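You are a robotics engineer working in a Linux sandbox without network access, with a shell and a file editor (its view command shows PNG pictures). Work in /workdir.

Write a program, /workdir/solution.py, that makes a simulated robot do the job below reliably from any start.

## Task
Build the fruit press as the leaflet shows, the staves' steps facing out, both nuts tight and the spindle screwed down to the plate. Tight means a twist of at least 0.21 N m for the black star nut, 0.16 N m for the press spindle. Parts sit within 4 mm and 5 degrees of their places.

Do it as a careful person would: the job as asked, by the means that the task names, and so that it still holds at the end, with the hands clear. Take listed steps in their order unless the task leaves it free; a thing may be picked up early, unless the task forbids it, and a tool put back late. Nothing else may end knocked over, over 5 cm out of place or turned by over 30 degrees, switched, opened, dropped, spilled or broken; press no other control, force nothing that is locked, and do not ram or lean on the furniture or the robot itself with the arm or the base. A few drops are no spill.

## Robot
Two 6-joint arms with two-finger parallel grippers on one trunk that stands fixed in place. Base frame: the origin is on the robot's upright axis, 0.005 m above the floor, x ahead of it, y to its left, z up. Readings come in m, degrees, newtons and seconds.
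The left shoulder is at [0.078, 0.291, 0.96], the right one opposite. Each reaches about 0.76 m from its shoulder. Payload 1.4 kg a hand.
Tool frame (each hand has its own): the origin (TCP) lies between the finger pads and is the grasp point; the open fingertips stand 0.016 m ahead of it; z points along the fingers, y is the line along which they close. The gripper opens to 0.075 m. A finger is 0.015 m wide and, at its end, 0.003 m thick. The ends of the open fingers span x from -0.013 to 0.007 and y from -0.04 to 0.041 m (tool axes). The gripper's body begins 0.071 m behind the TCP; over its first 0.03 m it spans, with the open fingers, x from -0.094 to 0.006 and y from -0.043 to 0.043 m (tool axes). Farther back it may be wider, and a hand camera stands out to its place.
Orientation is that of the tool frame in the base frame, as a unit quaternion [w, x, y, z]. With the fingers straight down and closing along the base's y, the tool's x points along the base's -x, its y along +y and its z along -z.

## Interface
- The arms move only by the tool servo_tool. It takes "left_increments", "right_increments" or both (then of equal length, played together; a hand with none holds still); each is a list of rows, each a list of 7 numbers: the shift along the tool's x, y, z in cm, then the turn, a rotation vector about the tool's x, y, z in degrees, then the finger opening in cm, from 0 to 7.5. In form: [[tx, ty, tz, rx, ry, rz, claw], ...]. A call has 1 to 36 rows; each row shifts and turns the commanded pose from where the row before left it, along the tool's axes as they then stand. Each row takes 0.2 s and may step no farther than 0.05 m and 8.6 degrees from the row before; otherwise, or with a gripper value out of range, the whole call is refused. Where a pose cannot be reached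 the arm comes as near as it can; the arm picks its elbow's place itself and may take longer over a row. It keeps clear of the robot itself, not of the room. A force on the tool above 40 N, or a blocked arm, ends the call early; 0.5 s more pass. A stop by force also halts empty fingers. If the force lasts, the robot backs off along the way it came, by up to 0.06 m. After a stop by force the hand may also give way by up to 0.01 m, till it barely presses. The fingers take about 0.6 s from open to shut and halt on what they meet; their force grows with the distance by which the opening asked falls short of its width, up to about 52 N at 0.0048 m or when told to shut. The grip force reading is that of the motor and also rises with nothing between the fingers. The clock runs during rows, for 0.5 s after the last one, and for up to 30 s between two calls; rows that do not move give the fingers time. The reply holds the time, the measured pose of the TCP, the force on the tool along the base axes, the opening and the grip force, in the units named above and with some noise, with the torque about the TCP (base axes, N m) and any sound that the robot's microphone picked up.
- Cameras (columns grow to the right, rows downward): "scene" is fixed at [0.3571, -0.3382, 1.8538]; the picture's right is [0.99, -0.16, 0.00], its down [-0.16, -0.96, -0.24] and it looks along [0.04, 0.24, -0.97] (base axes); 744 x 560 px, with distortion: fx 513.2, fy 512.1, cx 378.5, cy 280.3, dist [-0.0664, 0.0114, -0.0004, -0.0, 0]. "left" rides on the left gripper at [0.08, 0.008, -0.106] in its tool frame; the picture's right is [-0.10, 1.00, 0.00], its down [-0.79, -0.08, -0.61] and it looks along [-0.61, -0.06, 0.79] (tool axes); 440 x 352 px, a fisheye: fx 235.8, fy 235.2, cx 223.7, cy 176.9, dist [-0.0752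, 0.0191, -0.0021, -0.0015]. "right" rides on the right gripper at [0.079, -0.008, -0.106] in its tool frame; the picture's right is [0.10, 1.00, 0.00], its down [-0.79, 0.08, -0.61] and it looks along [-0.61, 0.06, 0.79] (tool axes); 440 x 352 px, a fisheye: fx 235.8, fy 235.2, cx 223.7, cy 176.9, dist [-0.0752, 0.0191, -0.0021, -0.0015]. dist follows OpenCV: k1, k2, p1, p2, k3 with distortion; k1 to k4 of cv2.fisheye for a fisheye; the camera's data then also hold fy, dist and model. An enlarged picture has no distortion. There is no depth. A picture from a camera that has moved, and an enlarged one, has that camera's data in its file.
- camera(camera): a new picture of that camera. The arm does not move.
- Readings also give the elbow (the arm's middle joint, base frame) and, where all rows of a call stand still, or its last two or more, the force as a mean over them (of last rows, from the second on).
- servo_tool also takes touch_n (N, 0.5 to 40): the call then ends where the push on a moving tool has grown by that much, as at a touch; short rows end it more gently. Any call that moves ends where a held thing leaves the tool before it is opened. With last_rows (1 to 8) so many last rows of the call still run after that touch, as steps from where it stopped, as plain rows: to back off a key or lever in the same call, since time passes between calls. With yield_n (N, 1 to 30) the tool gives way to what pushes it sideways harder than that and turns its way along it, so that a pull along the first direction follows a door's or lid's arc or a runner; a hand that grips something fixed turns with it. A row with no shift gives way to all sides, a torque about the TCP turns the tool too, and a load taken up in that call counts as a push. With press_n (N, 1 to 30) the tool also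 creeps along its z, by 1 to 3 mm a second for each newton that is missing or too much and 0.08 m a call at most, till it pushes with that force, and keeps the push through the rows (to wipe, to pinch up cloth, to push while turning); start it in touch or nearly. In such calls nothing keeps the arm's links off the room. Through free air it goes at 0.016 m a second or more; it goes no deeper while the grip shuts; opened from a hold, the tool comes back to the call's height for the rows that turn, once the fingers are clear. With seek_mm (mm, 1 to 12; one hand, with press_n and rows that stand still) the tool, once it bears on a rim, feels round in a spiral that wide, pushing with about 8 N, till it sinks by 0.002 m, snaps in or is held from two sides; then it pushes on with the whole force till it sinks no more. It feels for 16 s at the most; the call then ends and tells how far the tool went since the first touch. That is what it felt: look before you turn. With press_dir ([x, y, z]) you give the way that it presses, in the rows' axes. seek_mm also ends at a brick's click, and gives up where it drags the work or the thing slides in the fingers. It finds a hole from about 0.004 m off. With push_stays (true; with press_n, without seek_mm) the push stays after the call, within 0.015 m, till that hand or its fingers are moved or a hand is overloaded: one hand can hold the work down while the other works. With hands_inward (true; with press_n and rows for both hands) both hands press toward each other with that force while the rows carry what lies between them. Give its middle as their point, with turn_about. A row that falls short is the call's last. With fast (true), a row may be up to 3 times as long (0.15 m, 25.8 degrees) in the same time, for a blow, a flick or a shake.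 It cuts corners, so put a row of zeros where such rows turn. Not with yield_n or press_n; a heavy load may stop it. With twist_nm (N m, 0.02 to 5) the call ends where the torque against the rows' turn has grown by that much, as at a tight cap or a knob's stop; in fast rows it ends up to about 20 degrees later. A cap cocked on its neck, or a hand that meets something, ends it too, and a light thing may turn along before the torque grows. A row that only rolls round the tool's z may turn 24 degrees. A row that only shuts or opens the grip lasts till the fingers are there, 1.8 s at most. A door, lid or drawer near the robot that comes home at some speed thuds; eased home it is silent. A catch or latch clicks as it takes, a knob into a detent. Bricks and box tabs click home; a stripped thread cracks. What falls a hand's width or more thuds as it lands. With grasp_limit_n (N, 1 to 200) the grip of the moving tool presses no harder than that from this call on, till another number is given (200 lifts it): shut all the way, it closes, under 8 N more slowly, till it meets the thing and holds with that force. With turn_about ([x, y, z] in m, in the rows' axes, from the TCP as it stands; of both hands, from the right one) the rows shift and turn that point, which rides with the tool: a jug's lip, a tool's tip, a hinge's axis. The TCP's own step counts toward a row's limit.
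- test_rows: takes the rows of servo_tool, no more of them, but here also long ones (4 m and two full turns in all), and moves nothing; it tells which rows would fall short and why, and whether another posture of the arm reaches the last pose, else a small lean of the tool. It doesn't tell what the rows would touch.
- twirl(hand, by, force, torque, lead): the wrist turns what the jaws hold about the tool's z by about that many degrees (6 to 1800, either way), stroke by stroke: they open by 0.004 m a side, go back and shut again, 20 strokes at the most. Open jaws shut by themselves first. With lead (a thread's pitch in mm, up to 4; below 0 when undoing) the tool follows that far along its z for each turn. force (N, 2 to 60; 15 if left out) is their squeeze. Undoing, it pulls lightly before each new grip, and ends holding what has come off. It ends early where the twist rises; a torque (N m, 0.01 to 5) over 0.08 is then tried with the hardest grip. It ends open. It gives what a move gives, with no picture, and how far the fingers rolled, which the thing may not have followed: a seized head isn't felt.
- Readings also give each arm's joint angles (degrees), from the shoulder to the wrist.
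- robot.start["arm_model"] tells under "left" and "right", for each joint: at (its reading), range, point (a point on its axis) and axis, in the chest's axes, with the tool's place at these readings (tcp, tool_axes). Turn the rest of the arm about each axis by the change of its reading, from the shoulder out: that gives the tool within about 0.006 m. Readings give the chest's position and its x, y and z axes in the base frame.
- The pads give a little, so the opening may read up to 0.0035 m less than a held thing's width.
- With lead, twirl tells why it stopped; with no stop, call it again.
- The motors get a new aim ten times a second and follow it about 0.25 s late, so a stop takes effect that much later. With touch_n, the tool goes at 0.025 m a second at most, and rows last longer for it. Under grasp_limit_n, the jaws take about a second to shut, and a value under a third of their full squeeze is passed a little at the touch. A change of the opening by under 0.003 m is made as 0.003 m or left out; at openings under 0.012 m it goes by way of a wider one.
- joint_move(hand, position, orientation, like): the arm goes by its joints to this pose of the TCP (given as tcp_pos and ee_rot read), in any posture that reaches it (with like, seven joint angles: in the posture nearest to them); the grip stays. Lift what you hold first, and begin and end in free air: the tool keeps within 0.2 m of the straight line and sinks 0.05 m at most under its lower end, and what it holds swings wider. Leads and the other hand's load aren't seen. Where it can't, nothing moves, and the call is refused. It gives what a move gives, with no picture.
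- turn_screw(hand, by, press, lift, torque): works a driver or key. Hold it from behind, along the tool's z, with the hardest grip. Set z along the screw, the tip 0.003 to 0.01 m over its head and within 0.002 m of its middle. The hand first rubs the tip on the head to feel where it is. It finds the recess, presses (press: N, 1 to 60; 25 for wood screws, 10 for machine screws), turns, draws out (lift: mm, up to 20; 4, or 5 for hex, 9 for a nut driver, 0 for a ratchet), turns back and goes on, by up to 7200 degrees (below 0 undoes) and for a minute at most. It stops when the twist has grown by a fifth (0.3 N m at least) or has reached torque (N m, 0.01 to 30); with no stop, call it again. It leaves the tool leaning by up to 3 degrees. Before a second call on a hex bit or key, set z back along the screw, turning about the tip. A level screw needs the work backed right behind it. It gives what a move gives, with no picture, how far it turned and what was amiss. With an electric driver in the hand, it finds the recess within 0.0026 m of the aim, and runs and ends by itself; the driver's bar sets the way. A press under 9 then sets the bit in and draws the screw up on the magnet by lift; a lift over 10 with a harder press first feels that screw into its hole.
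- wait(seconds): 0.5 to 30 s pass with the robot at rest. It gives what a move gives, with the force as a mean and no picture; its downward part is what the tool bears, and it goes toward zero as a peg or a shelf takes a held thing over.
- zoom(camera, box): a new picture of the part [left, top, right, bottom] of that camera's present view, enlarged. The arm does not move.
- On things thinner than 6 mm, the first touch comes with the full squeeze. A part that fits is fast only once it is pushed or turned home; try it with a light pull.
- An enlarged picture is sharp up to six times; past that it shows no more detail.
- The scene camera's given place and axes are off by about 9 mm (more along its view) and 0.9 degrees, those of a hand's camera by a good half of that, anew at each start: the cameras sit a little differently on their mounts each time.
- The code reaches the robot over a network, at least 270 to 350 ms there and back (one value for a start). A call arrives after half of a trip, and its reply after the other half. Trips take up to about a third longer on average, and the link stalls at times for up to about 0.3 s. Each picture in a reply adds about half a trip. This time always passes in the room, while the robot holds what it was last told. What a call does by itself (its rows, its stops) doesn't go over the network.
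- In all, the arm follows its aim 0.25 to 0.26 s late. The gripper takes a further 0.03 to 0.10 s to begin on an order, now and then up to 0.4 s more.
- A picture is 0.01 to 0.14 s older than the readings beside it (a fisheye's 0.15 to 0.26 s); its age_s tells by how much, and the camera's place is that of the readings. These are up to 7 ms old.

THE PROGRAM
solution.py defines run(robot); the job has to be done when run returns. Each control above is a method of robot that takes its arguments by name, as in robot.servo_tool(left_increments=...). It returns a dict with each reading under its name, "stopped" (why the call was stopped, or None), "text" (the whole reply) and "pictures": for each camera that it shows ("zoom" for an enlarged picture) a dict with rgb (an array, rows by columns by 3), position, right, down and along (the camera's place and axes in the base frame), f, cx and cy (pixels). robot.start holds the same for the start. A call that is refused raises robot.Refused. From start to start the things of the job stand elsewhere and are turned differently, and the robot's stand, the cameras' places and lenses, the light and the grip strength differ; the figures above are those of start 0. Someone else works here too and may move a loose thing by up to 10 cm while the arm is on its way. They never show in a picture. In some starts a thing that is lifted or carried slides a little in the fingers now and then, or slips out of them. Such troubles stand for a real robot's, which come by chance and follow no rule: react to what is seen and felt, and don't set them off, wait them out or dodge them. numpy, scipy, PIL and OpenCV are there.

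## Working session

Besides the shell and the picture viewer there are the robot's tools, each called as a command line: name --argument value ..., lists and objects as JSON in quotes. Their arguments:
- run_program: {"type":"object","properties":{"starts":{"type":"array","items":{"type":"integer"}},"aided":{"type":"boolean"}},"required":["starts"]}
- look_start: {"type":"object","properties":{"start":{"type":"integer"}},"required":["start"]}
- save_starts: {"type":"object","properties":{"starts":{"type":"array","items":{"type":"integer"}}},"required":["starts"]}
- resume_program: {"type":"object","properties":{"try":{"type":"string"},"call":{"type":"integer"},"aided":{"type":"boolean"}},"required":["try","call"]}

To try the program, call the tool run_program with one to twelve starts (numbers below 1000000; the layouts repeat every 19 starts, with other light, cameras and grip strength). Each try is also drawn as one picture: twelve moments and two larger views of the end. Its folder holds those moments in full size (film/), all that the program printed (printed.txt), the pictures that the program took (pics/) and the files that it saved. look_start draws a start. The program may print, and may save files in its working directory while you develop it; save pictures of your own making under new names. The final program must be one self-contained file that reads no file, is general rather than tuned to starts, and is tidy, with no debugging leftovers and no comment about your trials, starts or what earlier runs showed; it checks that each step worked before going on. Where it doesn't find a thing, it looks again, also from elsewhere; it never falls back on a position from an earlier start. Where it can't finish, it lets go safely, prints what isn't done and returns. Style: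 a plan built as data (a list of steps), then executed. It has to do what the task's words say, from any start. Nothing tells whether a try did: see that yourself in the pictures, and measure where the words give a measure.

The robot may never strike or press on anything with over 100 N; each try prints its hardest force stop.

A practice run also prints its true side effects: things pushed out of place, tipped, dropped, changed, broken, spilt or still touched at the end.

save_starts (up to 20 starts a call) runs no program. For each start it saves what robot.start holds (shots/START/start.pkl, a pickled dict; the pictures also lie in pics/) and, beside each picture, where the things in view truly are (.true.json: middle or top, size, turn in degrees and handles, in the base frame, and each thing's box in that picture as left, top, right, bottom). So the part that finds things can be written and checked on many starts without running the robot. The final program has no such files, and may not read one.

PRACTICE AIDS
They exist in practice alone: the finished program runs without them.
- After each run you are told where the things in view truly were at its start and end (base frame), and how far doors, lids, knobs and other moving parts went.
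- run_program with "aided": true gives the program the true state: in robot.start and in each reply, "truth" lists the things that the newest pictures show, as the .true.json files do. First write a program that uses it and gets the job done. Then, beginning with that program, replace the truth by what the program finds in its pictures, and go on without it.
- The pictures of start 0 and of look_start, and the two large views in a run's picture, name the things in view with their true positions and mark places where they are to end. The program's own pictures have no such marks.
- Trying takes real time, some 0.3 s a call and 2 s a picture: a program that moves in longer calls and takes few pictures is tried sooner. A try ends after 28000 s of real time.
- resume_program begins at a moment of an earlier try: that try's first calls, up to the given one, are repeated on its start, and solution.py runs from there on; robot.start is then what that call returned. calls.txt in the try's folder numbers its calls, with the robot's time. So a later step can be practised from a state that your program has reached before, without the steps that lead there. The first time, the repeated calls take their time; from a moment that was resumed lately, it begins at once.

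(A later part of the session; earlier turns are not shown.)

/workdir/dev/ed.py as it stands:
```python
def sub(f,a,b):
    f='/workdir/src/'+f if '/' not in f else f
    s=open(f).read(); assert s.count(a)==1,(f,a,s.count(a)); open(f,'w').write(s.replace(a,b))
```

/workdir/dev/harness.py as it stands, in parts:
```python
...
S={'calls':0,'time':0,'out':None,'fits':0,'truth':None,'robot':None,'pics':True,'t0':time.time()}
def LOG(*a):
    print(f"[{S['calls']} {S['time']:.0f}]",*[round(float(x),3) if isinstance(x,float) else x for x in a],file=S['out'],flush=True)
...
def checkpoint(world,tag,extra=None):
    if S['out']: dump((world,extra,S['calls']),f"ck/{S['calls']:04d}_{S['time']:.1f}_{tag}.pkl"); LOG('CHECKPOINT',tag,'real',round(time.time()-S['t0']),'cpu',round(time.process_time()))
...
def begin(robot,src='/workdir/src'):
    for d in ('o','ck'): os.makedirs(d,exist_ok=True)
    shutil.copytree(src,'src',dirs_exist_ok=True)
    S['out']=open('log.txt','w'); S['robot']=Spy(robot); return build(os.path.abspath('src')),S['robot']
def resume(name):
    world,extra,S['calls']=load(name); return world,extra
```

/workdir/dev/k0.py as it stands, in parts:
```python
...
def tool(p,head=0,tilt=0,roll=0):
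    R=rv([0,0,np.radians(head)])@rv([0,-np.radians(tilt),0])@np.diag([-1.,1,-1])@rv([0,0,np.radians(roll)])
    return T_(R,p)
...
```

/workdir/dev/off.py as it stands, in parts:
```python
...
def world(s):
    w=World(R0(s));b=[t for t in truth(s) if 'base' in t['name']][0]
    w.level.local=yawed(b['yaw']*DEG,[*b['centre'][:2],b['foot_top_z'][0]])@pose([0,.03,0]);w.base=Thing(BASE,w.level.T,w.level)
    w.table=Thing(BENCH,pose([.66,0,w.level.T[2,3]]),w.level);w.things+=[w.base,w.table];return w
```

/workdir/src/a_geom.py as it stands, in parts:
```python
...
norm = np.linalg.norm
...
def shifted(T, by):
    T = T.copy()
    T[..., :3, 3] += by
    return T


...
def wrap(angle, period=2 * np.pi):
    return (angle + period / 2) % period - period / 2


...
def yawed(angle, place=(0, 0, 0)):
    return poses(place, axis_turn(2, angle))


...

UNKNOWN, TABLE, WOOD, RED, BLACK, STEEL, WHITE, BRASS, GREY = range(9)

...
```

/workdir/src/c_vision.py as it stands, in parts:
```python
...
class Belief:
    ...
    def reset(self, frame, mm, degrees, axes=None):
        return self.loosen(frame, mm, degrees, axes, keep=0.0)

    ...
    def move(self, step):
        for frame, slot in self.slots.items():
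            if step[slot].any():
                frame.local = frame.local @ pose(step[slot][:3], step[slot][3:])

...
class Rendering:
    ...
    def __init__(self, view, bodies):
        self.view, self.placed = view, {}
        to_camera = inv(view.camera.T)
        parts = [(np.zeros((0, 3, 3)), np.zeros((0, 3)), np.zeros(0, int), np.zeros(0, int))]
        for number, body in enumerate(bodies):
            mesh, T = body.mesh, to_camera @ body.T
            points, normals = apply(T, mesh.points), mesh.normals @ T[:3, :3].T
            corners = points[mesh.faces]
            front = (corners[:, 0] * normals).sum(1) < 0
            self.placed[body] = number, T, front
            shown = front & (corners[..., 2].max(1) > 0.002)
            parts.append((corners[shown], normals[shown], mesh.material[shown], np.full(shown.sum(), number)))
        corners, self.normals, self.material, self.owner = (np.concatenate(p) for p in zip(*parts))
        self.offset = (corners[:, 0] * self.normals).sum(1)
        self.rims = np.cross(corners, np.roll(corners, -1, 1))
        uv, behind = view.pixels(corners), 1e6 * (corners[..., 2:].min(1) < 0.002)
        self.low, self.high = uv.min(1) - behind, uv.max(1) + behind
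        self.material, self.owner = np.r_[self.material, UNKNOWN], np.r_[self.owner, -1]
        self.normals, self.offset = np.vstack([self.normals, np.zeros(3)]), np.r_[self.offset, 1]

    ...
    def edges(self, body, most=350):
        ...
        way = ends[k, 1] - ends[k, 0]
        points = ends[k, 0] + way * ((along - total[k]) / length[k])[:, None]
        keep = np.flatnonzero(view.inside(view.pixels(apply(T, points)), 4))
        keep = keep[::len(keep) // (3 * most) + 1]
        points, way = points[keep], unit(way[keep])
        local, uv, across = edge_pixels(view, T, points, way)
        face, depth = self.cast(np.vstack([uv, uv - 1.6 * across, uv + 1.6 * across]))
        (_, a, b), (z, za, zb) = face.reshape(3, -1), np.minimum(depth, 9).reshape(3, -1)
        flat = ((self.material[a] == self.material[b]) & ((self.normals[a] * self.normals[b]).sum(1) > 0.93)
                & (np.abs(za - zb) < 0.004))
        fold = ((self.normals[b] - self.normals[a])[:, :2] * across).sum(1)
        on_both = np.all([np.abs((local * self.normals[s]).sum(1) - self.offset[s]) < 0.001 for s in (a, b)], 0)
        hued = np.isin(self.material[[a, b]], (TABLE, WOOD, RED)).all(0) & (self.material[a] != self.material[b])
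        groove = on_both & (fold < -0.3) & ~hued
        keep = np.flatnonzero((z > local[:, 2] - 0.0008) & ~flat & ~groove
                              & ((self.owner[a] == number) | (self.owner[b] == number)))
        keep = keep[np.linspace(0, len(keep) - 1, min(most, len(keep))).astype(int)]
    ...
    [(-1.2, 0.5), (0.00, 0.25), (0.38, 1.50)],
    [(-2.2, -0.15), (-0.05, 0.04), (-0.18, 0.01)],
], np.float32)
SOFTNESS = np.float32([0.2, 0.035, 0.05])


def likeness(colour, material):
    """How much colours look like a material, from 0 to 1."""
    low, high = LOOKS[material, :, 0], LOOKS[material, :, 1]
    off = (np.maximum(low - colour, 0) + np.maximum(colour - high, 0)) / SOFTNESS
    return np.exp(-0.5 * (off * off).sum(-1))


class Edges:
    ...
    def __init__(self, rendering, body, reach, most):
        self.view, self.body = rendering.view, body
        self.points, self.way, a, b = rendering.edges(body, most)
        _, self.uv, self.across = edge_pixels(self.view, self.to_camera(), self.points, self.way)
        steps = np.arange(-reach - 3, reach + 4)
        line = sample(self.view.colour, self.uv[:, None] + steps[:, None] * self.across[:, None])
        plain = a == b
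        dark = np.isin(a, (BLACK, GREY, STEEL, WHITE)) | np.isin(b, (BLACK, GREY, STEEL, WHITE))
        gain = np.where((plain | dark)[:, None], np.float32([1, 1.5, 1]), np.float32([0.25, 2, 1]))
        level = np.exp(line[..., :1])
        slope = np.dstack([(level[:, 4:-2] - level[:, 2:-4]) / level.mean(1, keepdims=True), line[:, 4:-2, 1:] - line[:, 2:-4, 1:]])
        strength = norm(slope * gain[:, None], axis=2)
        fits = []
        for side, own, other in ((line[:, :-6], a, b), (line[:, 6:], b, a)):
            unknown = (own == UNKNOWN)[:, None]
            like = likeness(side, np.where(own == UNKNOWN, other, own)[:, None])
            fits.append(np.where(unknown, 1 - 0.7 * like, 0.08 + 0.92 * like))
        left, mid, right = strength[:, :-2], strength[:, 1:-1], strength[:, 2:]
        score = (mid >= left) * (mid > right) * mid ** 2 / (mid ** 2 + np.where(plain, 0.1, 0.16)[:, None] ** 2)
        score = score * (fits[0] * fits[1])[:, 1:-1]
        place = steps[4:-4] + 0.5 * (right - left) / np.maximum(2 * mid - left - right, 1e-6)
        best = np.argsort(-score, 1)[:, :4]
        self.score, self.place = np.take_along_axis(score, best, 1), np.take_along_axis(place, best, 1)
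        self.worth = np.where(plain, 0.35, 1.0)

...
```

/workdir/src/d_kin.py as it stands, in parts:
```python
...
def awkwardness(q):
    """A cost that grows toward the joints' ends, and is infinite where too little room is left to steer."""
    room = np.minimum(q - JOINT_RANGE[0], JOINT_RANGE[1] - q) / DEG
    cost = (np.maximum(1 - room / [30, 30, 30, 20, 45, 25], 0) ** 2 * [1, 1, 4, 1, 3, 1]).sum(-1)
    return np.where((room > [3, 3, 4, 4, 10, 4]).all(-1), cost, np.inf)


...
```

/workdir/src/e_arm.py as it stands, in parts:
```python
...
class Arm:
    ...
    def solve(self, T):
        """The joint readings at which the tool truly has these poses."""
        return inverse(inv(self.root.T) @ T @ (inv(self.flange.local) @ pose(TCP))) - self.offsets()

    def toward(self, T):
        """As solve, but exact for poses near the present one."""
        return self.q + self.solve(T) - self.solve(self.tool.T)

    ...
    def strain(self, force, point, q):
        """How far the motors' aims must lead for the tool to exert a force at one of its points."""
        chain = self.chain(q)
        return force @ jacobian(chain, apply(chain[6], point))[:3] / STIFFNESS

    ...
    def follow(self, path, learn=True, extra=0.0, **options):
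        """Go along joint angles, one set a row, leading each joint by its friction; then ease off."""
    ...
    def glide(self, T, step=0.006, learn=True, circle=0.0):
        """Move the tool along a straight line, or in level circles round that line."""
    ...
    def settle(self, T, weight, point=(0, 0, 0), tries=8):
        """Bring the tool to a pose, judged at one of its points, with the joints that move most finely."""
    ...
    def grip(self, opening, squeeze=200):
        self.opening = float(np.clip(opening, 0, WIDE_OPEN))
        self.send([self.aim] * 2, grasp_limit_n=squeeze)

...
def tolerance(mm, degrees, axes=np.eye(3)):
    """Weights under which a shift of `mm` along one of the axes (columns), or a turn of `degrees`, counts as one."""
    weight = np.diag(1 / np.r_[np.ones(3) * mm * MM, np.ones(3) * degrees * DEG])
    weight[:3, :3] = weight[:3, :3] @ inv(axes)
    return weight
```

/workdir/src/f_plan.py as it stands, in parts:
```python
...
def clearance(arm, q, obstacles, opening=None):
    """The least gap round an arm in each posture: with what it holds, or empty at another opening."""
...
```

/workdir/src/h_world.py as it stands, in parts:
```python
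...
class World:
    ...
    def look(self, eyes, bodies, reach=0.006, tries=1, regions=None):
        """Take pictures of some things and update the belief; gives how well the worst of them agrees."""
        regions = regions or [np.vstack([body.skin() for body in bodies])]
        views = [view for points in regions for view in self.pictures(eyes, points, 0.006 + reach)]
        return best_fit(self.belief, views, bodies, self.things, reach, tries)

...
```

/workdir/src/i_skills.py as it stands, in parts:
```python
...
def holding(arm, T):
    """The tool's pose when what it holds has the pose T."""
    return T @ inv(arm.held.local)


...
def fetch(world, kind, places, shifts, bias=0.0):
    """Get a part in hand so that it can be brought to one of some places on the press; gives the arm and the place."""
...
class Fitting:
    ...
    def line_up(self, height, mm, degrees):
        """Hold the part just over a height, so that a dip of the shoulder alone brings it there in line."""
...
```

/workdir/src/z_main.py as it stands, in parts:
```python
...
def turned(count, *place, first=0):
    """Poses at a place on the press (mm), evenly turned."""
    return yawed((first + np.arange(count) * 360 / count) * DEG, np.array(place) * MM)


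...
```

```bash
cd /workdir && for s in 0 3 9 14; do ls runs/022_start$s/ck | sed 's/.pkl//' | tr '\n' ' '; echo; done; ./lg 022_start0 "settle\|truth" | sed -n '/step8/,$p' | cut -c1-90 | awk '/fit/{f=f" "$0; sub(/.*fit/,"",f); next} {print $0, "|", f; f=""}' | head -90
```

```text
0092_134.7_survey 0127_212.4_step0 0173_289.9_step1 0212_355.0_step2 0266_444.2_step3 0310_505.5_step4 0351_576.4_step5 0388_627.8_step6 0427_690.7_step7 0476_772.1_step8 0565_908.3_step9 0630_1004.6_step10 0679_1071.6_step11 0734_1142.4_step12 
0098_152.7_survey 0130_226.1_step0 0172_300.8_step1 0223_387.1_step2 0266_463.5_step3 0311_536.3_step4 0360_622.6_step5 0399_686.7_step6 0477_820.4_step7 0541_937.1_step8 0595_1037.8_crash 
0094_146.4_survey 0127_226.6_step0 0175_306.6_step1 0216_379.1_step2 0259_456.8_step3 0303_530.6_step4 0346_600.3_step5 0385_659.5_step6 0453_770.0_step7 0524_895.8_step8 0611_1041.1_step9 0656_1124.2_step10 0727_1246.7_step11 0828_1393.5_step12 
0093_151.9_survey 0128_233.3_step0 0177_321.5_step1 0222_384.5_step2 0269_465.6_step3 0342_583.1_step4 0390_661.5_step5 0431_730.0_step6 0497_843.6_step7 0601_1028.9_step8 0692_1185.7_step9 0769_1323.0_step10 0821_1400.5_step11 1011_1661.0_step12 
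[476 772] CHECKPOINT step8 real 737 cpu 48 | 
[476 772] plan black hoop 4.15 [(0), (159), (167)] left 65 lean 24 4 | 
[488 795] gripped black hoop 3.0 3.2 |  1 (0.81, 220)
[491 798] in hand [-0.96 0.13 -0.21 0.8 -0.3 0.81] |  2 (0.85, 488)
[504 819] plan black hoop 0.17 [(0), (1)] right 11 lean 42 2 |  2 (0.83, 425)
[517 842] gripped black hoop 9.2 9.6 |  1 (0.8, 178)
[520 845] in hand [-2.09 -0.03 0.77 -0.49 0.71 0.21] |  2 (0.83, 403)
[524 862] watch inf [((1.6201021185025049), (1))] 0.386 0.259 | 
[527 862] seen [-6.05 -1.42 88.96 -0.88 1.82 0.72] 0.346 |  3 (0.82, 695) (0.72, 478)
[536 874] seen [0.22 -1.1 82.71 -0.19 0.34 -0.49] 0.301 |  3 (0.81, 690) (0.72, 398)
[537 878] dipped [-1.01 -2.73 68.9 -0.92 1.57 -0.51] | 
[542 882] seen [-0.11 1.9 62.38 0.62 0.04 0.13] 0.278 |  3 (0.76, 721) (0.73, 459)
[546 885] seen [0.32 0.34 62.89 0.18 -0.16 0.03] 0.254 |  3 (0.76, 725) (0.75, 438)
[547 889] dipped [-2.06 -0.87 48.24 -0.5 1.2 0.02] | 
[548 892] pushed 0 [0. 0.87 29.01 0.13 0.07 0.03] | 
[551 892] seen [0.25 0.3 28.9 -0.05 0.15 -0.05] 0.283 |  3 (0.73, 623) (0.75, 549)
[552 897] pushed 0 [-0.43 -0.4 8.59 -0.03 0.08 -0.07] | 
[555 897] seen [-0.39 -0.12 8.86 -0.06 0. -0.01] 0.302 |  3 (0.68, 578) (0.71, 527)
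[556 901] pushed 0 [1.65 1.62 0.8 0.13 -0.43 0.03] | 
[559 901] seen [1.65 1.06 0.41 0.1 -0.41 -0.1 ] 0.312 |  3 (0.68, 412) (0.73, 440)
[565 908] seen [1.72 1.1 -0.23 -0.03 0.04 -0.26] 0.331 |  3 (0.67, 407) (0.73, 471)
[565 908] CHECKPOINT step9 real 886 cpu 54 | 
[565 908] plan steel hoop 5.17 [(0), (202), (212)] right 142 lean 30 15 | 
[577 931] gripped steel hoop 2.6 3.2 |  1 (0.82, 228)
[580 934] in hand [0.97 0.34 0.86 0.06 -1.05 -0.72] |  2 (0.8, 280)
[592 952] plan steel hoop 0.04 [(0), (1)] right 10 lean 36 2 |  2 (0.86, 339)
[603 969] gripped steel hoop 8.6 9.6 |  1 (0.78, 157)
[606 972] in hand [-0.54 -0.16 0.01 -0.64 -0.17 0.16] |  2 (0.77, 456)
[608 980] watch 1.05 [((1.5776717253799857), (2))] 0.381 0.301 | 
[611 980] seen [-8.43 1.44 32.84 -0.43 1.99 0.05] 0.315 |  3 (0.8, 705) (0.7, 346)
[619 990] seen [0.26 0.55 26.48 -0.17 0.31 -0.29] 0.284 |  3 (0.77, 699) (0.71, 280)
[620 995] dipped [-1.67 -0.48 11.66 -0.91 1.71 -0.31] | 
[621 998] pushed 0 [2.38 2.4 1.43 0.54 -0.76 -0.05] | 
[624 998] seen [2.43 2.71 1.29 0.39 -0.84 0.09] 0.294 |  3 (0.77, 563) (0.73, 339)
[630 1005] seen [2. 2.78 0.11 -0.26 0.02 -0.11] 0.298 |  3 (0.76, 571) (0.74, 371)
[630 1005] CHECKPOINT step10 real 991 cpu 58 | 
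[630 1005] plan plate 0.0 [(0), (7)] right 13 lean 54 2 | 
[642 1025] gripped plate 26.0 24.8 |  1 (0.82, 249)
[645 1028] in hand [-0.95 -0.08 1.14 -0.05 -0.42 0.17] |  2 (0.79, 304)
[647 1036] watch 1.084 [((1.6081160916739825), (2))] 0.376 0.406 | 
[650 1036] seen [-1.3 -0.65 105.96 -0.1 -0.49 -0.07] 0.356 |  3 (0.8, 511) (0.64, 241)
[656 1043] seen [1.4 -0.15 82.72 -0.52 -0.17 -0.17] 0.344 |  3 (0.73, 489) (0.64, 229)
[657 1048] dipped [-0.17 -0.85 68.42 -1.13 1.11 -0.12] | 
[658 1050] pushed 0 [-0.04 -0.37 45.73 -0.45 0.38 0.12] | 
[661 1050] seen [-0.45 0.46 45.37 -0.38 0.39 0.17] 0.417 |  3 (0.78, 289) (0.71, 199)
[662 1055] pushed 0 [0.29 1.54 30.03 -0.09 -0.23 0.16] | 
[665 1055] seen [0.76 1.03 30.16 -0.15 -0.35 0.13] 0.421 |  3 (0.75, 248) (0.7, 207)
[666 1060] pushed 0 [-1.04 0.58 10.96 -0.33 0.14 0.08] | 
[669 1060] seen [-1.14 0.6 10.94 -0.25 0.1 0.06] 0.487 |  3 (0.66, 186) (0.69, 234)
[670 1064] pushed 0 [1.21 1.91 0.17 -0.07 -0.34 0.08] | 
[673 1064] seen [2.48 1.63 0.18 -0.12 -0.99 0.06] 0.587 |  3 (0.6, 111) (0.71, 249)
[679 1072] seen [1.54 1.7 0.02 -0.02 -0.19 -0.05] 0.53 |  3 (0.73, 217) (0.71, 226)
[679 1072] CHECKPOINT step11 real 1066 cpu 62 | 
[679 1072] plan crossbar 6.72 [(0), (1)] right 126 lean 48 2 | 
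[679 1072] plan crossbar 6.72 [(0), (213)] right 126 lean 48 2 | 
[690 1093] gripped crossbar 26.0 23.6 |  1 (0.8, 190)
[695 1095] in hand [-0.08 0.34 -0.06 4.38 0.59 4.72] |  2 (0.68, 449)
[697 1105] watch 0.936 [((1.372032192282988), (1))] 0.359 -0.024 | 
[703 1105] seen [4.05 -6.87 42.64 -0.67 -0.97 -0.51] 0.305 |  6 (0.73, 1128) (0.73, 470)
[716 1122] seen [0.47 -0.02 32.38 1.01 0.04 -0.1 ] 0.278 |  6 (0.74, 1096) (0.72, 447)
[717 1128] dipped [1.51 -0.83 25.62 0.35 -0.27 -0.08] | 
[718 1130] dipped [0.9 -0.9 15.28 -0.54 -0.67 0.11] | 
[719 1133] pushed 0 [-1.67 0.8 0.01 0.21 0.07 0.01] | 
[725 1133] seen [-0.91 0.6 -0. 0.07 0.05 -0.15] 0.287 |  6 (0.75, 1035) (0.73, 396)
[734 1142] seen [-0.79 0.5 -0.19 -0.8 0.11 -0.15] 0.286 |  6 (0.76, 1057) (0.72, 412)
[734 1142] CHECKPOINT step12 real 1167 cpu 66 | 
```

View /workdir/runs/022_start0/film.png

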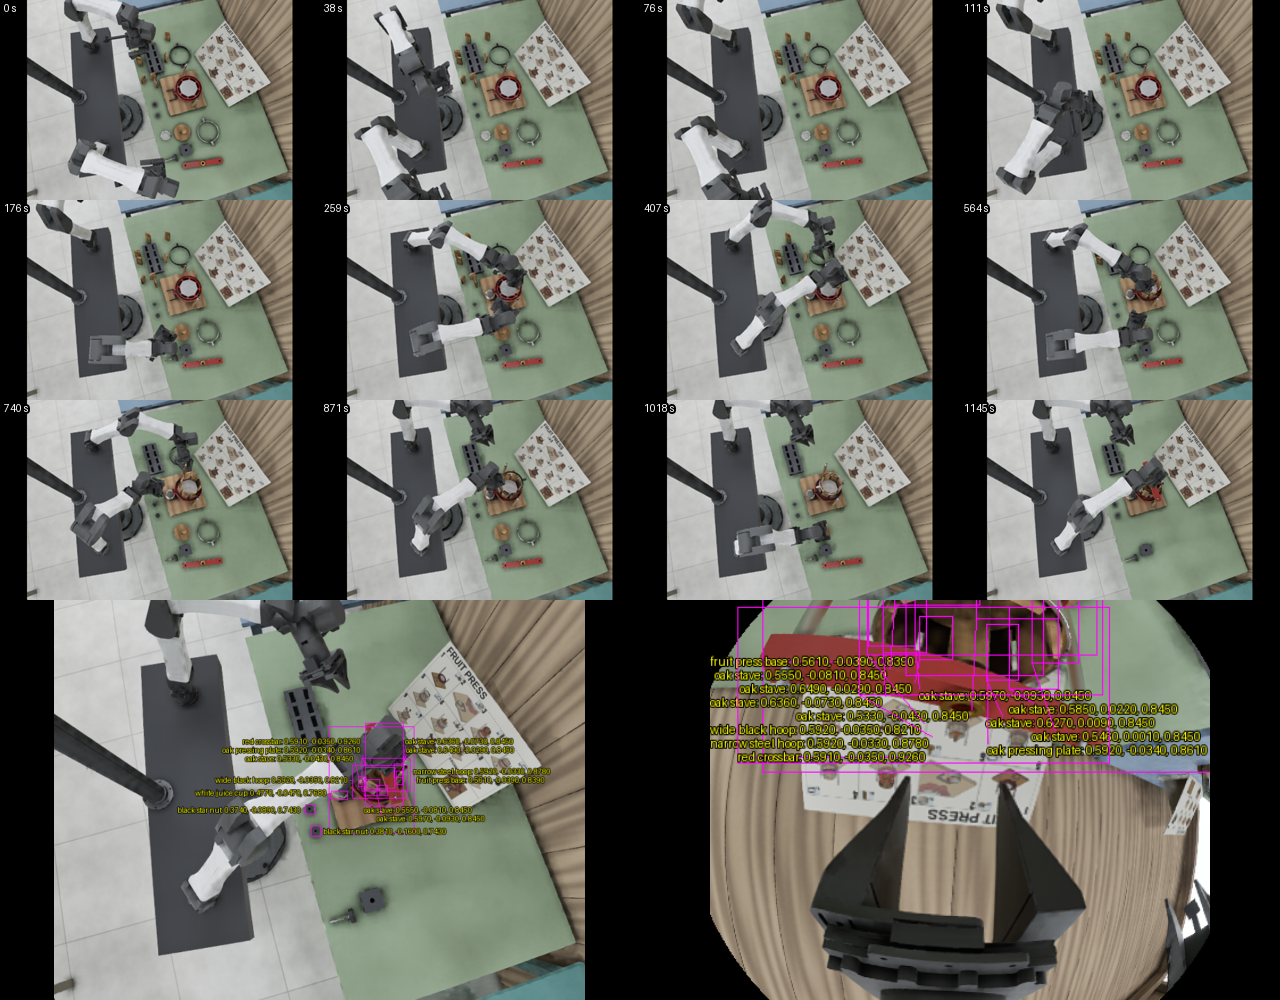

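```bash
cd /workdir && cat > lg <<'E'
#!/bin/bash
# compact log: lg dir [extra exclusions] [from-pattern] [to-pattern]
grep -v "cand\|nudge${2:+\\|$2}" runs/$1/log.txt | sed -n "/${3:-.}/,/${4:-XXXX}/p" | sed 's/np.int64//g; s/np.float64//g; s/  */ /g; s/\[ /[/g; s/\(\.[0-9][0-9]\)[0-9]*/\1/g' | cut -c1-130 | awk '/\] fit /{f=$0; sub(/.*fit/,"",f); n++; next} {print $0 (n?" |" n "x" f:""); n=0}'
E
./lg 022_start9 "settle\|truth" step11 | head -42; echo; ./lg 022_start14 "settle\|truth\|watch" step11 | head -60
```

```text
[727 1247] CHECKPOINT step11 real 1279 cpu 61
[727 1247] plan crossbar 6.0 [(0), (2)] left 185 lean 60 2
[727 1247] plan crossbar 6.0 [(0), (221)] left 185 lean 60 2
[741 1277] gripped crossbar 26.0 25.1 |2x 1 (0.77, 278)
[744 1280] in hand [1.37 -0.13 -0.9 -0.04 -1.62 -0.72] |1x 2 (0.72, 520)
[748 1295] watch inf [((1.29), (45))] 0.29 -0.23
[754 1295] seen [8.65 5.1 33.18 2.32 -1.45 0.48] 0.32 |1x 6 (0.73, 1253) (0.7, 511)
[769 1318] seen [0.1 1.03 23.56 1.07 -0.92 -0.25] 0.27 |1x 6 (0.74, 1233) (0.7, 414)
[783 1338] seen [1.25 0.54 24.63 0.61 -0.67 0.09] 0.25 |1x 6 (0.73, 1251) (0.69, 408)
[797 1357] seen [2.85 0.74 29.68 0.09 -0.65 0.4 ] 0.23 |1x 6 (0.75, 1264) (0.7, 468)
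[811 1375] seen [0.65 0.71 29.49 0.04 -0.07 0.09] 0.22 |1x 6 (0.75, 1263) (0.7, 411)
[812 1381] dipped [1.02 1.5 14.25 1.16 -0.89 -0. ]
[813 1384] pushed 0 [-1.71 -0.84 0.12 -0.65 0.7 -0.08]
[819 1384] seen [-0.62 -1.15 -0.11 0.37 -0.05 -0.09] 0.24 |1x 6 (0.78, 1288) (0.66, 411)
[828 1394] seen [-0.88 -0.99 -0.26 0.97 0.03 -0.07] 0.23 |1x 6 (0.79, 1240) (0.68, 383)
[828 1394] CHECKPOINT step12 real 1494 cpu 67

[821 1400] CHECKPOINT step11 real 1399 cpu 63
[821 1400] plan crossbar 6.0 [(0), (2)] right 279 lean 54 2
[821 1400] plan crossbar 6.0 [(0), (220)] right 279 lean 54 2
[832 1423] gripped crossbar 26.0 23.7 |2x 1 (0.54, 257)
[835 1426] in hand [0.54 -0.04 0.36 -3.46 3.25 -1.84] |1x 2 (0.64, 513)
[843 1435] seen [1.92 7.97 38.88 0.56 -0.21 1.98] 0.28 |1x 6 (0.73, 1245) (0.73, 590)
[858 1457] seen [-0.37 2.4 29.13 -0.15 -0.39 0.26] 0.25 |1x 6 (0.72, 1239) (0.73, 558)
[871 1471] seen [0.45 -0.9 31.64 -1.4 -0.59 0.08] 0.23 |1x 6 (0.73, 1243) (0.72, 663)
[885 1490] seen [-0.3 3. 27.16 -0.27 -0.3 0.23] 0.23 |1x 6 (0.71, 1239) (0.73, 549)
[899 1510] seen [-2.84 0.91 32.67 -0.93 -0. -0.15] 0.23 |1x 6 (0.75, 1231) (0.72, 591)
[900 1516] dipped [-3.5 1.01 26.77 -0.4 0.29 -0.13]
[901 1519] dipped [-4.49 0.77 26.61 -0.37 0.27 -0.21]
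[902 1522] pushed 0 [2.7 -11.32 26.75 -3.46 -1.52 -0.43]
[908 1522] seen [2.15 -10.2 27.23 0. -0.03 0.25] 0.24 |1x 6 (0.71, 1278) (0.72, 525)
[909 1534] pushed 1 [3.57 -10.03 27.11 -3.05 -1.21 -0.27]
[915 1534] seen [2.91 -9.3 27.24 -0.24 -0.02 0.14] 0.25 |1x 6 (0.77, 1151) (0.73, 504)
[916 1546] pushed 2 [3.84 -8.79 27.41 -3.59 -0.83 0.25]
[922 1546] seen [4.32 -8.14 27.53 -2.29 -0.07 0.24] 0.24 |1x 6 (0.76, 1152) (0.73, 471)
[923 1557] pushed 3 [5.24 -8.11 27.35 -3.3 -1.36 0.33]
[929 1557] seen [4.62 -7.5 27.42 -1.29 -0.04 0.36] 0.23 |1x 6 (0.76, 1160) (0.73, 472)
[936 1564] seen [-1.42 4.02 28.32 2.1 0.66 -0.07] 0.24 |1x 6 (0.77, 1163) (0.73, 563)
[951 1586] seen [-0.9 1.8 28.73 0.17 0.28 -0.15] 0.24 |1x 6 (0.78, 1158) (0.75, 576)
[965 1604] seen [-0.85 2.63 27.16 0.35 0.11 -0.14] 0.23 |1x 6 (0.78, 1146) (0.74, 555)
[979 1621] seen [-0.3 1.33 30.15 -0.4 0.03 -0.09] 0.23 |1x 6 (0.78, 1159) (0.74, 562)
[993 1639] seen [0.88 2.64 29.16 -0.01 -0.38 0.13] 0.21 |1x 6 (0.78, 1163) (0.74, 559)
[994 1646] dipped [0.57 2.48 26.71 0.15 -0.21 0.17]
[995 1648] dipped [-0.26 2. 26.48 0.13 -0.23 0.1 ]
[996 1651] pushed 0 [1.45 1.24 1.82 0.66 0.32 0.19]
[1002 1651] seen [0.43 1.05 1.6 0.95 0.48 0.09] 0.25 |1x 6 (0.76, 1138) (0.75, 416)
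[1011 1661] seen [0.06 1.13 -0.18 0.91 -0.05 0.09] 0.25 |1x 6 (0.81, 1275) (0.74, 375)
[1011 1661] CHECKPOINT step12 real 1796 cpu 73
```

```bash
cd /workdir && cat > src/j_screw.py <<'E'


class Screwing(Fitting):
    """A nut or the spindle on its thread. The hand can't stand over it, so it leans and swings round it like a spanner."""

    def upright(self, height, yaw):
        return self.world.base.T @ self.place @ yawed(yaw, np.multiply.outer(height, Z))

    def usable(self, arm, tools):
        """The cost of each of some poses of the tool round the part."""
        q = arm.solve(tools)
        others = [thing for thing in self.world.things if thing is not self.thing]
        return np.where(clearance(arm, q, others, self.thing.kind.widths[0] + 0.016) > 0.001, awkwardness(q), np.inf)

    def best_swing(self):
        """The arm, the grasp and the range of yaws that give the longest strokes."""
        yaws, options = np.arange(0, 540, 5) * DEG, []
        for arm, grasp in itertools.product(self.world.arms, self.thing.kind.grasps[4:len(LEANS)]):
            cost = np.max([self.usable(arm, self.upright(height, yaws) @ grasp) for height in (0, self.off()[2] + 0.02)], 0)
            for count in (10, 19, 28):
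                worst = np.lib.stride_tricks.sliding_window_view(cost, count).max(1)
                options.append((worst.min() + 25 / count, arm, grasp, yaws[worst.argmin() + np.array([0, count - 1])]))
        return min(options, key=lambda option: option[0])

    def stroke(self, angle, pitch, step=5 * DEG, press=0.0, **options):
        """Turn the tool about the thread; gives the torque with which it was held back at the end."""
        arm, axis = self.arm, self.upright(0, 0)
        yaws = np.linspace(0, angle, int(abs(angle) / step) + 2)
        yaws = np.r_[yaws[1] / 2, yaws[1:-1], angle - yaws[1] / 2, angle - yaws[1] / 5, angle]
        start = shifted(arm.tool.T, (axis - self.thing.T)[:3, 3] * (1, 1, 0))
        path = arm.toward(axis @ yawed(yaws, np.outer(yaws, Z) * pitch / (2 * np.pi)) @ inv(axis) @ start)
        extra = np.array([arm.strain(-press * Z, (0, 0, 0), q) for q in path])
        arm.follow(path, False, extra, **options)
        return STIFFNESS * (path[-1] - arm.q) @ (path[-1] - path[-2]) / abs(yaws[-1] - yaws[-2])
E
cat > solution.py <<'E'
import sys;sys.path.append('/workdir/dev')
import harness as H, traceback, numpy as np, glob
def run(robot):
    P,r=H.begin(robot); globals().update({k:v for k,v in P.__dict__.items() if k not in('run',) and not k.startswith('__')})
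    w,_=H.resume(glob.glob('/workdir/runs/022_start0/ck/*step12.pkl')[0])
    try:
        over=.036*Z
        s=Screwing(w,*fetch(w,NUT,np.vstack([turned(24,x,0,194) for x in(-102,102)]),[over]),over); a=s.arm; th=s.thing
        s.line_up(.011,.7,1.5); LOG('q',a.q/DEG); H.checkpoint(w,'over',s)
        s.dip(.008); s.look(.004)
        yaws=-np.arange(0,95,5)*DEG
        c=s.usable(a,holding(a,s.upright(s.off()[2],yaws))); LOG(c)
        ang=yaws[max(np.cumprod(c<3).sum()-1,1)]
        LOG('first',ang/DEG,s.stroke(ang,.002,press=2)); s.look(.004)
        th.put(s.upright(s.off()[2],s.off()[5]),w.base); a.held=None; a.grip(.044); w.belief.reset(th,1,(2,2,3)); s.look(.004)
        H.checkpoint(w,'on',s)
        c,arm,grasp,(lo,hi)=s.best_swing(); LOG('swing',c,arm.hand,lo/DEG,hi/DEG,np.degrees(np.arccos(-grasp[2,2])))
        a.glide(shifted(a.tool.T,.025*Z)); s.arm=a=arm; a.grip(.044)
        yaw=hi+wrap(s.off()[5]-hi+15*DEG,45*DEG)-15*DEG
        w.move(a,a.solve(s.upright(s.off()[2]+.02,yaw)@grasp)); a.glide(s.upright(s.off()[2],yaw)@grasp)
        for k in range(8):
            z=s.off()[2]
            a.settle(s.upright(z,yaw)@grasp,tolerance(2,(2,2,6)))
            a.grip(0,25); w0=a.width
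            t=s.stroke(lo-yaw,.002,press=2 if k<2 else 0); LOG('stroke',k,(lo-yaw)/DEG,'torque',t,'width',w0*1e3,a.width*1e3,H.S['reply'][a.hand+'_torque'])
            a.grip(.044); th.put(s.upright(z,lo),w.base); w.belief.reset(th,(.3,.3,1),(.5,.5,3))
            yaw=hi; s.stroke(hi-lo,0,7*DEG); s.look(.003)
        H.checkpoint(w,'eight',(s,grasp,lo,hi))
    except Exception as e:
        H.LOG(traceback.format_exc()); H.checkpoint(w,'crash'); print('CRASH',repr(e))
E
```

```text
(no output)
```

resume_program --try "022_start0" --call 734 --aided true

```text
start 0: the program ran to its end; ended at 1169 s after 16 calls; force stops 0; side effects: berry nut0 is still touched; picture: runs/023_start0/film.png
truly, at the start (base frame, m): fruit press base middle [0.561, -0.039, 0.839], turned -84.0 degrees; white juice cup middle [0.406, -0.288, 0.752], turned 168.0 degrees; oak stave middle [0.403, 0.362, 0.783], turned 146.0 degrees; oak stave middle [0.39, 0.087, 0.783], turned 12.0 degrees; oak stave middle [0.331, 0.073, 0.783], turned -130.0 degrees; oak stave middle [0.322, 0.203, 0.783], turned 155.0 degrees; oak stave middle [0.534, 0.353, 0.783], turned -41.0 degrees; oak stave middle [0.493, 0.198, 0.783], turned 101.0 degrees; oak stave middle [0.403, 0.036, 0.783], turned -81.0 degrees; oak stave middle [0.317, 0.252, 0.783], turned 161.0 degrees; wide black hoop middle [0.594, 0.218, 0.743], turned -90.0 degrees; narrow steel hoop middle [0.665, -0.31, 0.743], turned -81.0 degrees; oak pressing plate middle [0.509, -0.286, 0.783], turned 98.0 degrees; red crossbar middle [0.592, -0.483, 0.746], turned 177.0 degrees; black star nut middle [0.381, -0.16, 0.743], turned -113.0 degrees; black star nut middle [0.374, -0.089, 0.743], turned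 11.0 degrees
truly, at the end (base frame, m): fruit press base middle [0.561, -0.039, 0.839], turned -84.0 degrees; white juice cup middle [0.477, -0.047, 0.768], turned 99.0 degrees; oak stave middle [0.555, -0.081, 0.845], turned 141.0 degrees; oak stave middle [0.649, -0.029, 0.845], turned -83.0 degrees; oak stave middle [0.597, -0.093, 0.845], turned -174.0 degrees; oak stave middle [0.585, 0.022, 0.845], turned 6.0 degrees; oak stave middle [0.636, -0.073, 0.845], turned -130.0 degrees; oak stave middle [0.533, -0.043, 0.845], turned 96.0 degrees; oak stave middle [0.627, 0.009, 0.845], turned -39.0 degrees; oak stave middle [0.546, 0.001, 0.845], turned 51.0 degrees; wide black hoop middle [0.592, -0.035, 0.821], turned -174.0 degrees; narrow steel hoop middle [0.592, -0.033, 0.878], turned -174.0 degrees; oak pressing plate middle [0.592, -0.034, 0.861], turned 104.0 degrees; red crossbar middle [0.591, -0.035, 0.926], turned -84.0 degrees; black star nut middle [0.384, -0.159, 0.789], turned -113.0 degrees; black star nut middle [0.374, -0.089, 0.743], turned 11.0 degrees
CRASH Trouble('the nut does not sit in the fingers')
```

```bash
cd /workdir && d=$(ls runs | tail -1); echo $d; ./lg $d "settle"
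```

```text
023_start0
[734 1145] plan nut 0.29 [(0), (27)] right 30 lean 42 17
[739 1153] truth nut [0.1 0.4 -1.8] yaw -0.2 tilt 0.0 0 true z 0 |1x 2 (0.75, 229)
[745 1164] gripped nut 27.7 26.8 |1x 1 (0.49, 187)
[750 1167] Traceback (most recent call last): |10x 2 (0.38, 186)
 File "solution.py", line 8, in run
 s=Screwing(w,*fetch(w,NUT,np.vstack([turned(24,x,0,194) for x in(-102,102)]),[over]),over); a=s.arm; th=s.thing
 ~~~~~^^^^^^^^^^^^^^^^^^^^^^^^^^^^^^^^^^^^^^^^^^^^^^^^^^^^^^^^^^^^^^^^^
 File "/workdir/runs/023_start0/src/i_skills.py", line 107, in fetch
 pick_up(world, carry)
 ~~~~~~~^^^^^^^^^^^^^^
 File "/workdir/runs/023_start0/src/i_skills.py", line 52, in pick_up
 inspect(world, arm, [arm.eye, world.eye], [thing], 0.00)
 ~~~~~~~^^^^^^^^^^^^^^^^^^^^^^^^^^^^^^^^^^^^^^^^^^^^^^^^^^
 File "/workdir/runs/023_start0/src/i_skills.py", line 71, in inspect
 raise Trouble(f"the {arm.held.kind.name} does not sit in the fingers")
press.Trouble: the nut does not sit in the fingers

[750 1167] CHECKPOINT crash real 938 cpu 3
```

```bash
cd /workdir && ls runs/023_start0/o | tr '\n' ' '; cat > ov.py <<'E'
"""stack overlay sheets: ov.py RUN name-prefix..."""
import sys,glob,cv2,numpy as np
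ims=[]
for a in sys.argv[2:]:
    im=cv2.imread(sorted(glob.glob(f'/workdir/runs/{sys.argv[1]}/o/{a}*'))[0]); w=im.shape[1]; n=max(1,int(np.ceil(w/420-.01)))
    for r in range(int(np.ceil(im.shape[0]/420))):
        hh=im.shape[0]//int(np.ceil(im.shape[0]/420))
        ims+=[i for i in (im[r*hh:(r+1)*hh,k*(w//n):(k+1)*(w//n)] for k in range(n)) if i.mean()>3]
cols=min(3,len(ims)); H=max(i.shape[0] for i in ims); o=np.zeros((H*-(-len(ims)//cols),420*cols,3),np.uint8)
for k,i in enumerate(ims): o[k//cols*H:k//cols*H+i.shape[0],k%cols*420:k%cols*420+i.shape[1]]=i
cv2.imwrite('/workdir/v/a.png',o)
E
python ov.py 023_start0 0739 0742 0748
```

```text
0739_001.jpg 0742_002.jpg 0748_003.jpg 0748_004.jpg 0750_005.jpg 0750_006.jpg 0750_007.jpg 0750_008.jpg 0750_009.jpg 0750_010.jpg 0750_011.jpg 0750_012.jpg 
```

View /workdir/v/a.png

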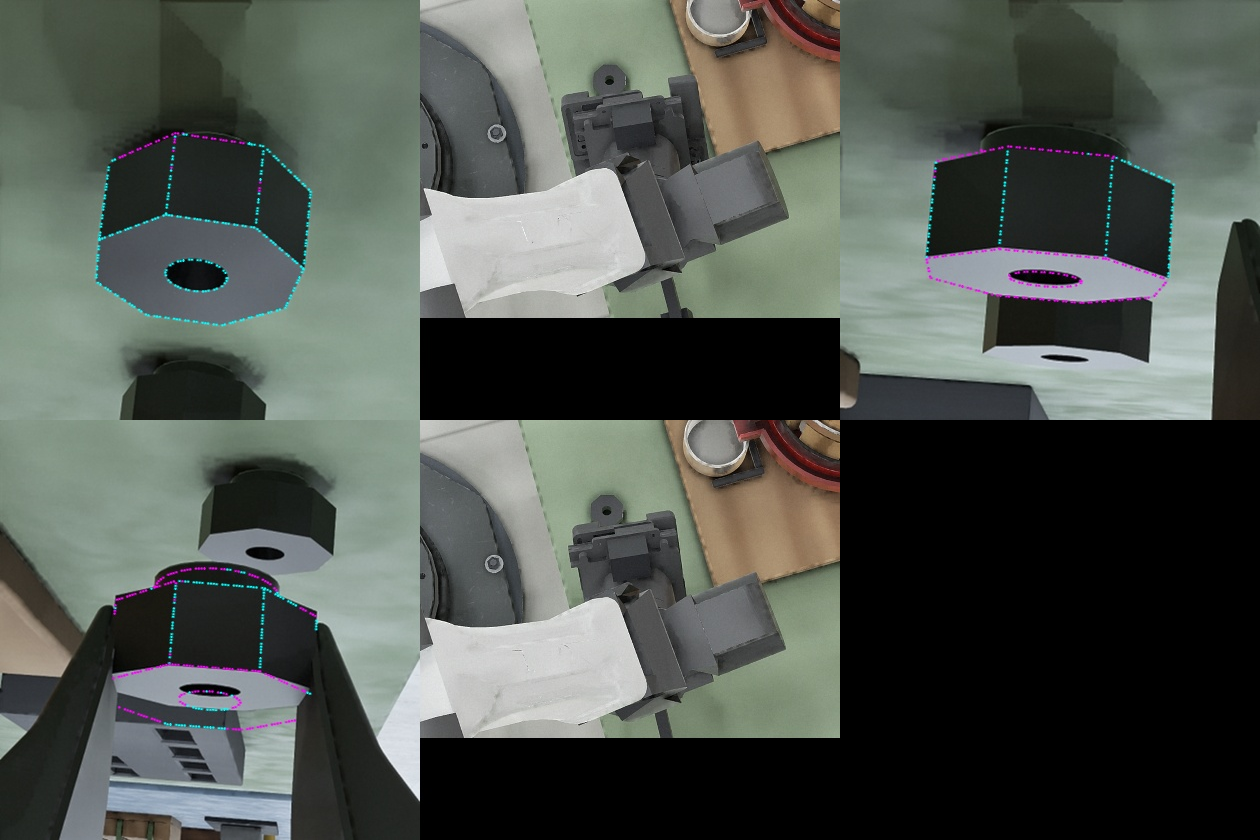

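```bash
cd /workdir/dev && python - <<'E'
from ed import sub
sub('a_geom.py','WHITE, BRASS, GREY = range(9)','WHITE, BRASS, GREY, GLOSS = range(10)')
sub('c_vision.py','''    [(-2.2, -0.15), (-0.05, 0.04), (-0.18, 0.01)],
''','''    [(-2.2, -0.15), (-0.05, 0.04), (-0.18, 0.01)],
    [(-2.8, 0.7), (-0.11, 0.12), (-0.14, 0.14)],
''')
sub('c_vision.py','''        self.rims = np.cross''','''        grazed = self.offset > -0.45 * norm(corners[:, 0], axis=1)
        self.material = np.where(grazed & np.isin(self.material, (BLACK, GREY)), GLOSS, self.material)
        self.rims = np.cross''')
sub('c_vision.py','''        flat = ((self.material[a] == self.material[b]) & ((self.normals[a] * self.normals[b]).sum(1) > 0.93)''','''        flat = (same_stuff(self.material[a], self.material[b]) & ((self.normals[a] * self.normals[b]).sum(1) > 0.93)''')
sub('c_vision.py','''        plain = a == b
        dark = np.isin(a, (BLACK, GREY, STEEL, WHITE)) | np.isin(b, (BLACK, GREY, STEEL, WHITE))
''','''        plain = same_stuff(a, b)
        dark = np.isin([a, b], (BLACK, GREY, GLOSS, STEEL, WHITE)).any(0)
''')
sub('c_vision.py','''def likeness(''','''def same_stuff(a, b):
    return (a == b) | ((np.maximum(a, b) == GLOSS) & np.isin(np.minimum(a, b), (BLACK, GREY)))


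def likeness(''')
E
```

```text
(no output)
```

resume_program --try "022_start0" --call 734 --aided true

```text
start 0: the program ran to its end; ended at 1361 s after 112 calls; force stops 0; side effects: none; picture: runs/024_start0/film.png
truly, at the start (base frame, m): fruit press base middle [0.561, -0.039, 0.839], turned -84.0 degrees; white juice cup middle [0.406, -0.288, 0.752], turned 168.0 degrees; oak stave middle [0.403, 0.362, 0.783], turned 146.0 degrees; oak stave middle [0.39, 0.087, 0.783], turned 12.0 degrees; oak stave middle [0.331, 0.073, 0.783], turned -130.0 degrees; oak stave middle [0.322, 0.203, 0.783], turned 155.0 degrees; oak stave middle [0.534, 0.353, 0.783], turned -41.0 degrees; oak stave middle [0.493, 0.198, 0.783], turned 101.0 degrees; oak stave middle [0.403, 0.036, 0.783], turned -81.0 degrees; oak stave middle [0.317, 0.252, 0.783], turned 161.0 degrees; wide black hoop middle [0.594, 0.218, 0.743], turned -90.0 degrees; narrow steel hoop middle [0.665, -0.31, 0.743], turned -81.0 degrees; oak pressing plate middle [0.509, -0.286, 0.783], turned 98.0 degrees; red crossbar middle [0.592, -0.483, 0.746], turned 177.0 degrees; black star nut middle [0.381, -0.16, 0.743], turned -113.0 degrees; black star nut middle [0.374, -0.089, 0.743], turned 11.0 degrees
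truly, at the end (base frame, m): fruit press base middle [0.561, -0.039, 0.839], turned -84.0 degrees; white juice cup middle [0.477, -0.047, 0.768], turned 99.0 degrees; oak stave middle [0.555, -0.081, 0.845], turned 141.0 degrees; oak stave middle [0.649, -0.03, 0.845], turned -84.0 degrees; oak stave middle [0.597, -0.094, 0.845], turned -174.0 degrees; oak stave middle [0.585, 0.022, 0.845], turned 6.0 degrees; oak stave middle [0.636, -0.073, 0.845], turned -130.0 degrees; oak stave middle [0.533, -0.043, 0.845], turned 96.0 degrees; oak stave middle [0.627, 0.009, 0.845], turned -39.0 degrees; oak stave middle [0.545, 0.0, 0.845], turned 51.0 degrees; wide black hoop middle [0.592, -0.035, 0.821], turned -174.0 degrees; narrow steel hoop middle [0.591, -0.034, 0.878], turned -174.0 degrees; oak pressing plate middle [0.592, -0.034, 0.861], turned 104.0 degrees; red crossbar middle [0.591, -0.035, 0.926], turned -84.0 degrees; black star nut middle [0.602, -0.137, 0.944], turned 128.0 degrees; black star nut middle [0.374, -0.089, 0.743], turned 11.0 degrees
```

```bash
cd /workdir && d=$(ls runs | tail -1); echo $d; ./lg $d "settle"
```

```text
024_start0
[734 1145] plan nut 0.29 [(0), (27)] right 30 lean 42 17
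[739 1153] truth nut [0.2 0.5 -1.8] yaw -0.1 tilt 0.0 0 true z 0 |1x 2 (0.77, 229)
[744 1162] gripped nut 27.7 26.8 |1x 1 (0.69, 172)
[747 1165] truth nut [0.2 0.6 -1.9] yaw -0.3 tilt 0.8 1 true z 46 |1x 2 (0.72, 158)
[747 1165] in hand [-0.74 -0.08 1.02 0.04 -0.85 -0.02]
[749 1173] watch 1.32 [((1.59), (2))] 0.44 0.33
[752 1173] seen [1.56 -2.37 36.98 0.01 0.24 -0.26] 0.45 |1x 3 (0.82, 184) (0.79, 94)
[752 1173] truth nut [0.1 0.5 -2. ] yaw 0.0 tilt 0.2 0 true z 233
[760 1183] seen [0.3 0.43 17.29 0.16 0.49 0.11] 0.38 |1x 3 (0.79, 194) (0.77, 100)
[760 1183] truth nut [0.3 0.7 -1.7] yaw 0.4 tilt 0.5 1 true z 213
[760 1183] q [19.81 41.44 57.42 42.51 13.72 14. ]
[760 1183] CHECKPOINT over real 39 cpu 2
[761 1187] dipped [-0.29 -0.21 7.88 -0.9 0.55 0.17]
[764 1187] seen [-0.1 0. 7.82 -0.32 0.26 0.2 ] 0.4 |1x 3 (0.78, 193) (0.71, 85)
[764 1187] truth nut [-0.2 -0.1 -2.1] yaw 0.5 tilt 0.4 0 true z 204
[764 1187] [0. 0. 0. 0.01 0.2 0.94 inf inf inf inf inf inf inf inf inf inf inf inf inf]
[765 1192] first -25.0 -1.32
[768 1192] seen [0.3 0.11 7.51 -0.2 0.21 -24.6 ] 0.56 |1x 3 (0.78, 179) (0.73, 90)
[768 1192] truth nut [0. -0.4 -2.4] yaw -0.3 tilt 0.3 0 true z 204
[772 1195] seen [0.01 0.15 7.51 -0.33 0.05 -24.2 ] 0.55 |1x 3 (0.79, 192) (0.71, 85)
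[772 1195] truth nut [-0. -0.1 -2.4] yaw 0.1 tilt 0.3 0 true z 204
[772 1195] CHECKPOINT on real 65 cpu 3
[772 1195] swing 1.31 right 15.0 105.0 54.0
[781 1223] stroke 0 -95.79 torque -2.19 width 27.2 27.2 [-0.16, 0.04, 0.04]
[786 1229] seen [0.05 0.02 7.37 0.04 0.12 15.72] 0.35 |1x 3 (0.81, 223) (0.73, 174)
[786 1229] truth nut [-0.2 -0.2 -1.6] yaw -0.0 tilt 0.1 0 true z 203
[788 1239] stroke 1 -90.0 torque -1.71 width 27.2 27.2 [-0.15, 0.07, -0.06]
[793 1245] seen [0.03 0.02 7.05 0. 0.1 12.82] 0.35 |1x 3 (0.82, 238) (0.73, 171)
[793 1245] truth nut [-0.2 -0.2 -1.9] yaw 0.1 tilt 0.1 0 true z 203
[796 1256] stroke 2 -90.0 torque -0.11 width 27.2 27.2 [-0.26, 0.09, -0.01]
[801 1263] seen [0.05 -0.01 6.74 -0.19 0.03 14.42] 0.35 |1x 3 (0.81, 270) (0.72, 175)
[801 1263] truth nut [-0.2 -0.2 -2.2] yaw 0.7 tilt 0.2 0 true z 203
[805 1276] stroke 3 -90.0 torque -0.90 width 27.2 27.2 [0.07, -0.08, -0.08]
[810 1282] seen [0.04 0.04 6.42 0.06 0.18 15.46] 0.34 |1x 3 (0.83, 243) (0.74, 170)
[810 1282] truth nut [-0.2 -0.2 -1.5] yaw -0.3 tilt 0.2 0 true z 202
[815 1296] stroke 4 -90.0 torque -1.90 width 27.2 27.2 [0.07, 0.09, 0.01]
[820 1303] seen [0.01 0.02 6.08 0.07 0.15 15.57] 0.35 |1x 3 (0.81, 224) (0.72, 168)
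[820 1303] truth nut [-0.2 -0.2 -1.9] yaw -0.2 tilt 0.2 0 true z 202
[823 1314] stroke 5 -90.0 torque -0.15 width 27.2 27.2 [-0.19, 0.05, 0.02]
[828 1320] seen [-0.01 0.03 5.77 -0. 0.16 13.28] 0.34 |1x 3 (0.81, 255) (0.71, 179)
[828 1320] truth nut [-0.2 -0.1 -2.2] yaw 0.5 tilt 0.2 0 true z 202
[832 1334] stroke 6 -90.0 torque -0.91 width 28.0 27.6 [-0.02, 0.14, -0.02]
[837 1340] seen [0.01 0.04 5.51 -0. 0.19 14.49] 0.35 |1x 3 (0.76, 246) (0.71, 177)
[837 1340] truth nut [-0.2 -0.2 -1.4] yaw -0.3 tilt 0.2 0 true z 201
[841 1353] stroke 7 -90.0 torque -0.76 width 27.2 27.2 [-0.12, 0.12, -0.01]
[846 1360] seen [0.04 0.03 5.13 -0.19 -0.02 16.31] 0.35 |1x 3 (0.78, 280) (0.72, 167)
[846 1360] truth nut [-0.2 -0.2 -1.8] yaw -0.5 tilt 0.2 0 true z 201
[846 1360] CHECKPOINT eight real 336 cpu 6
```

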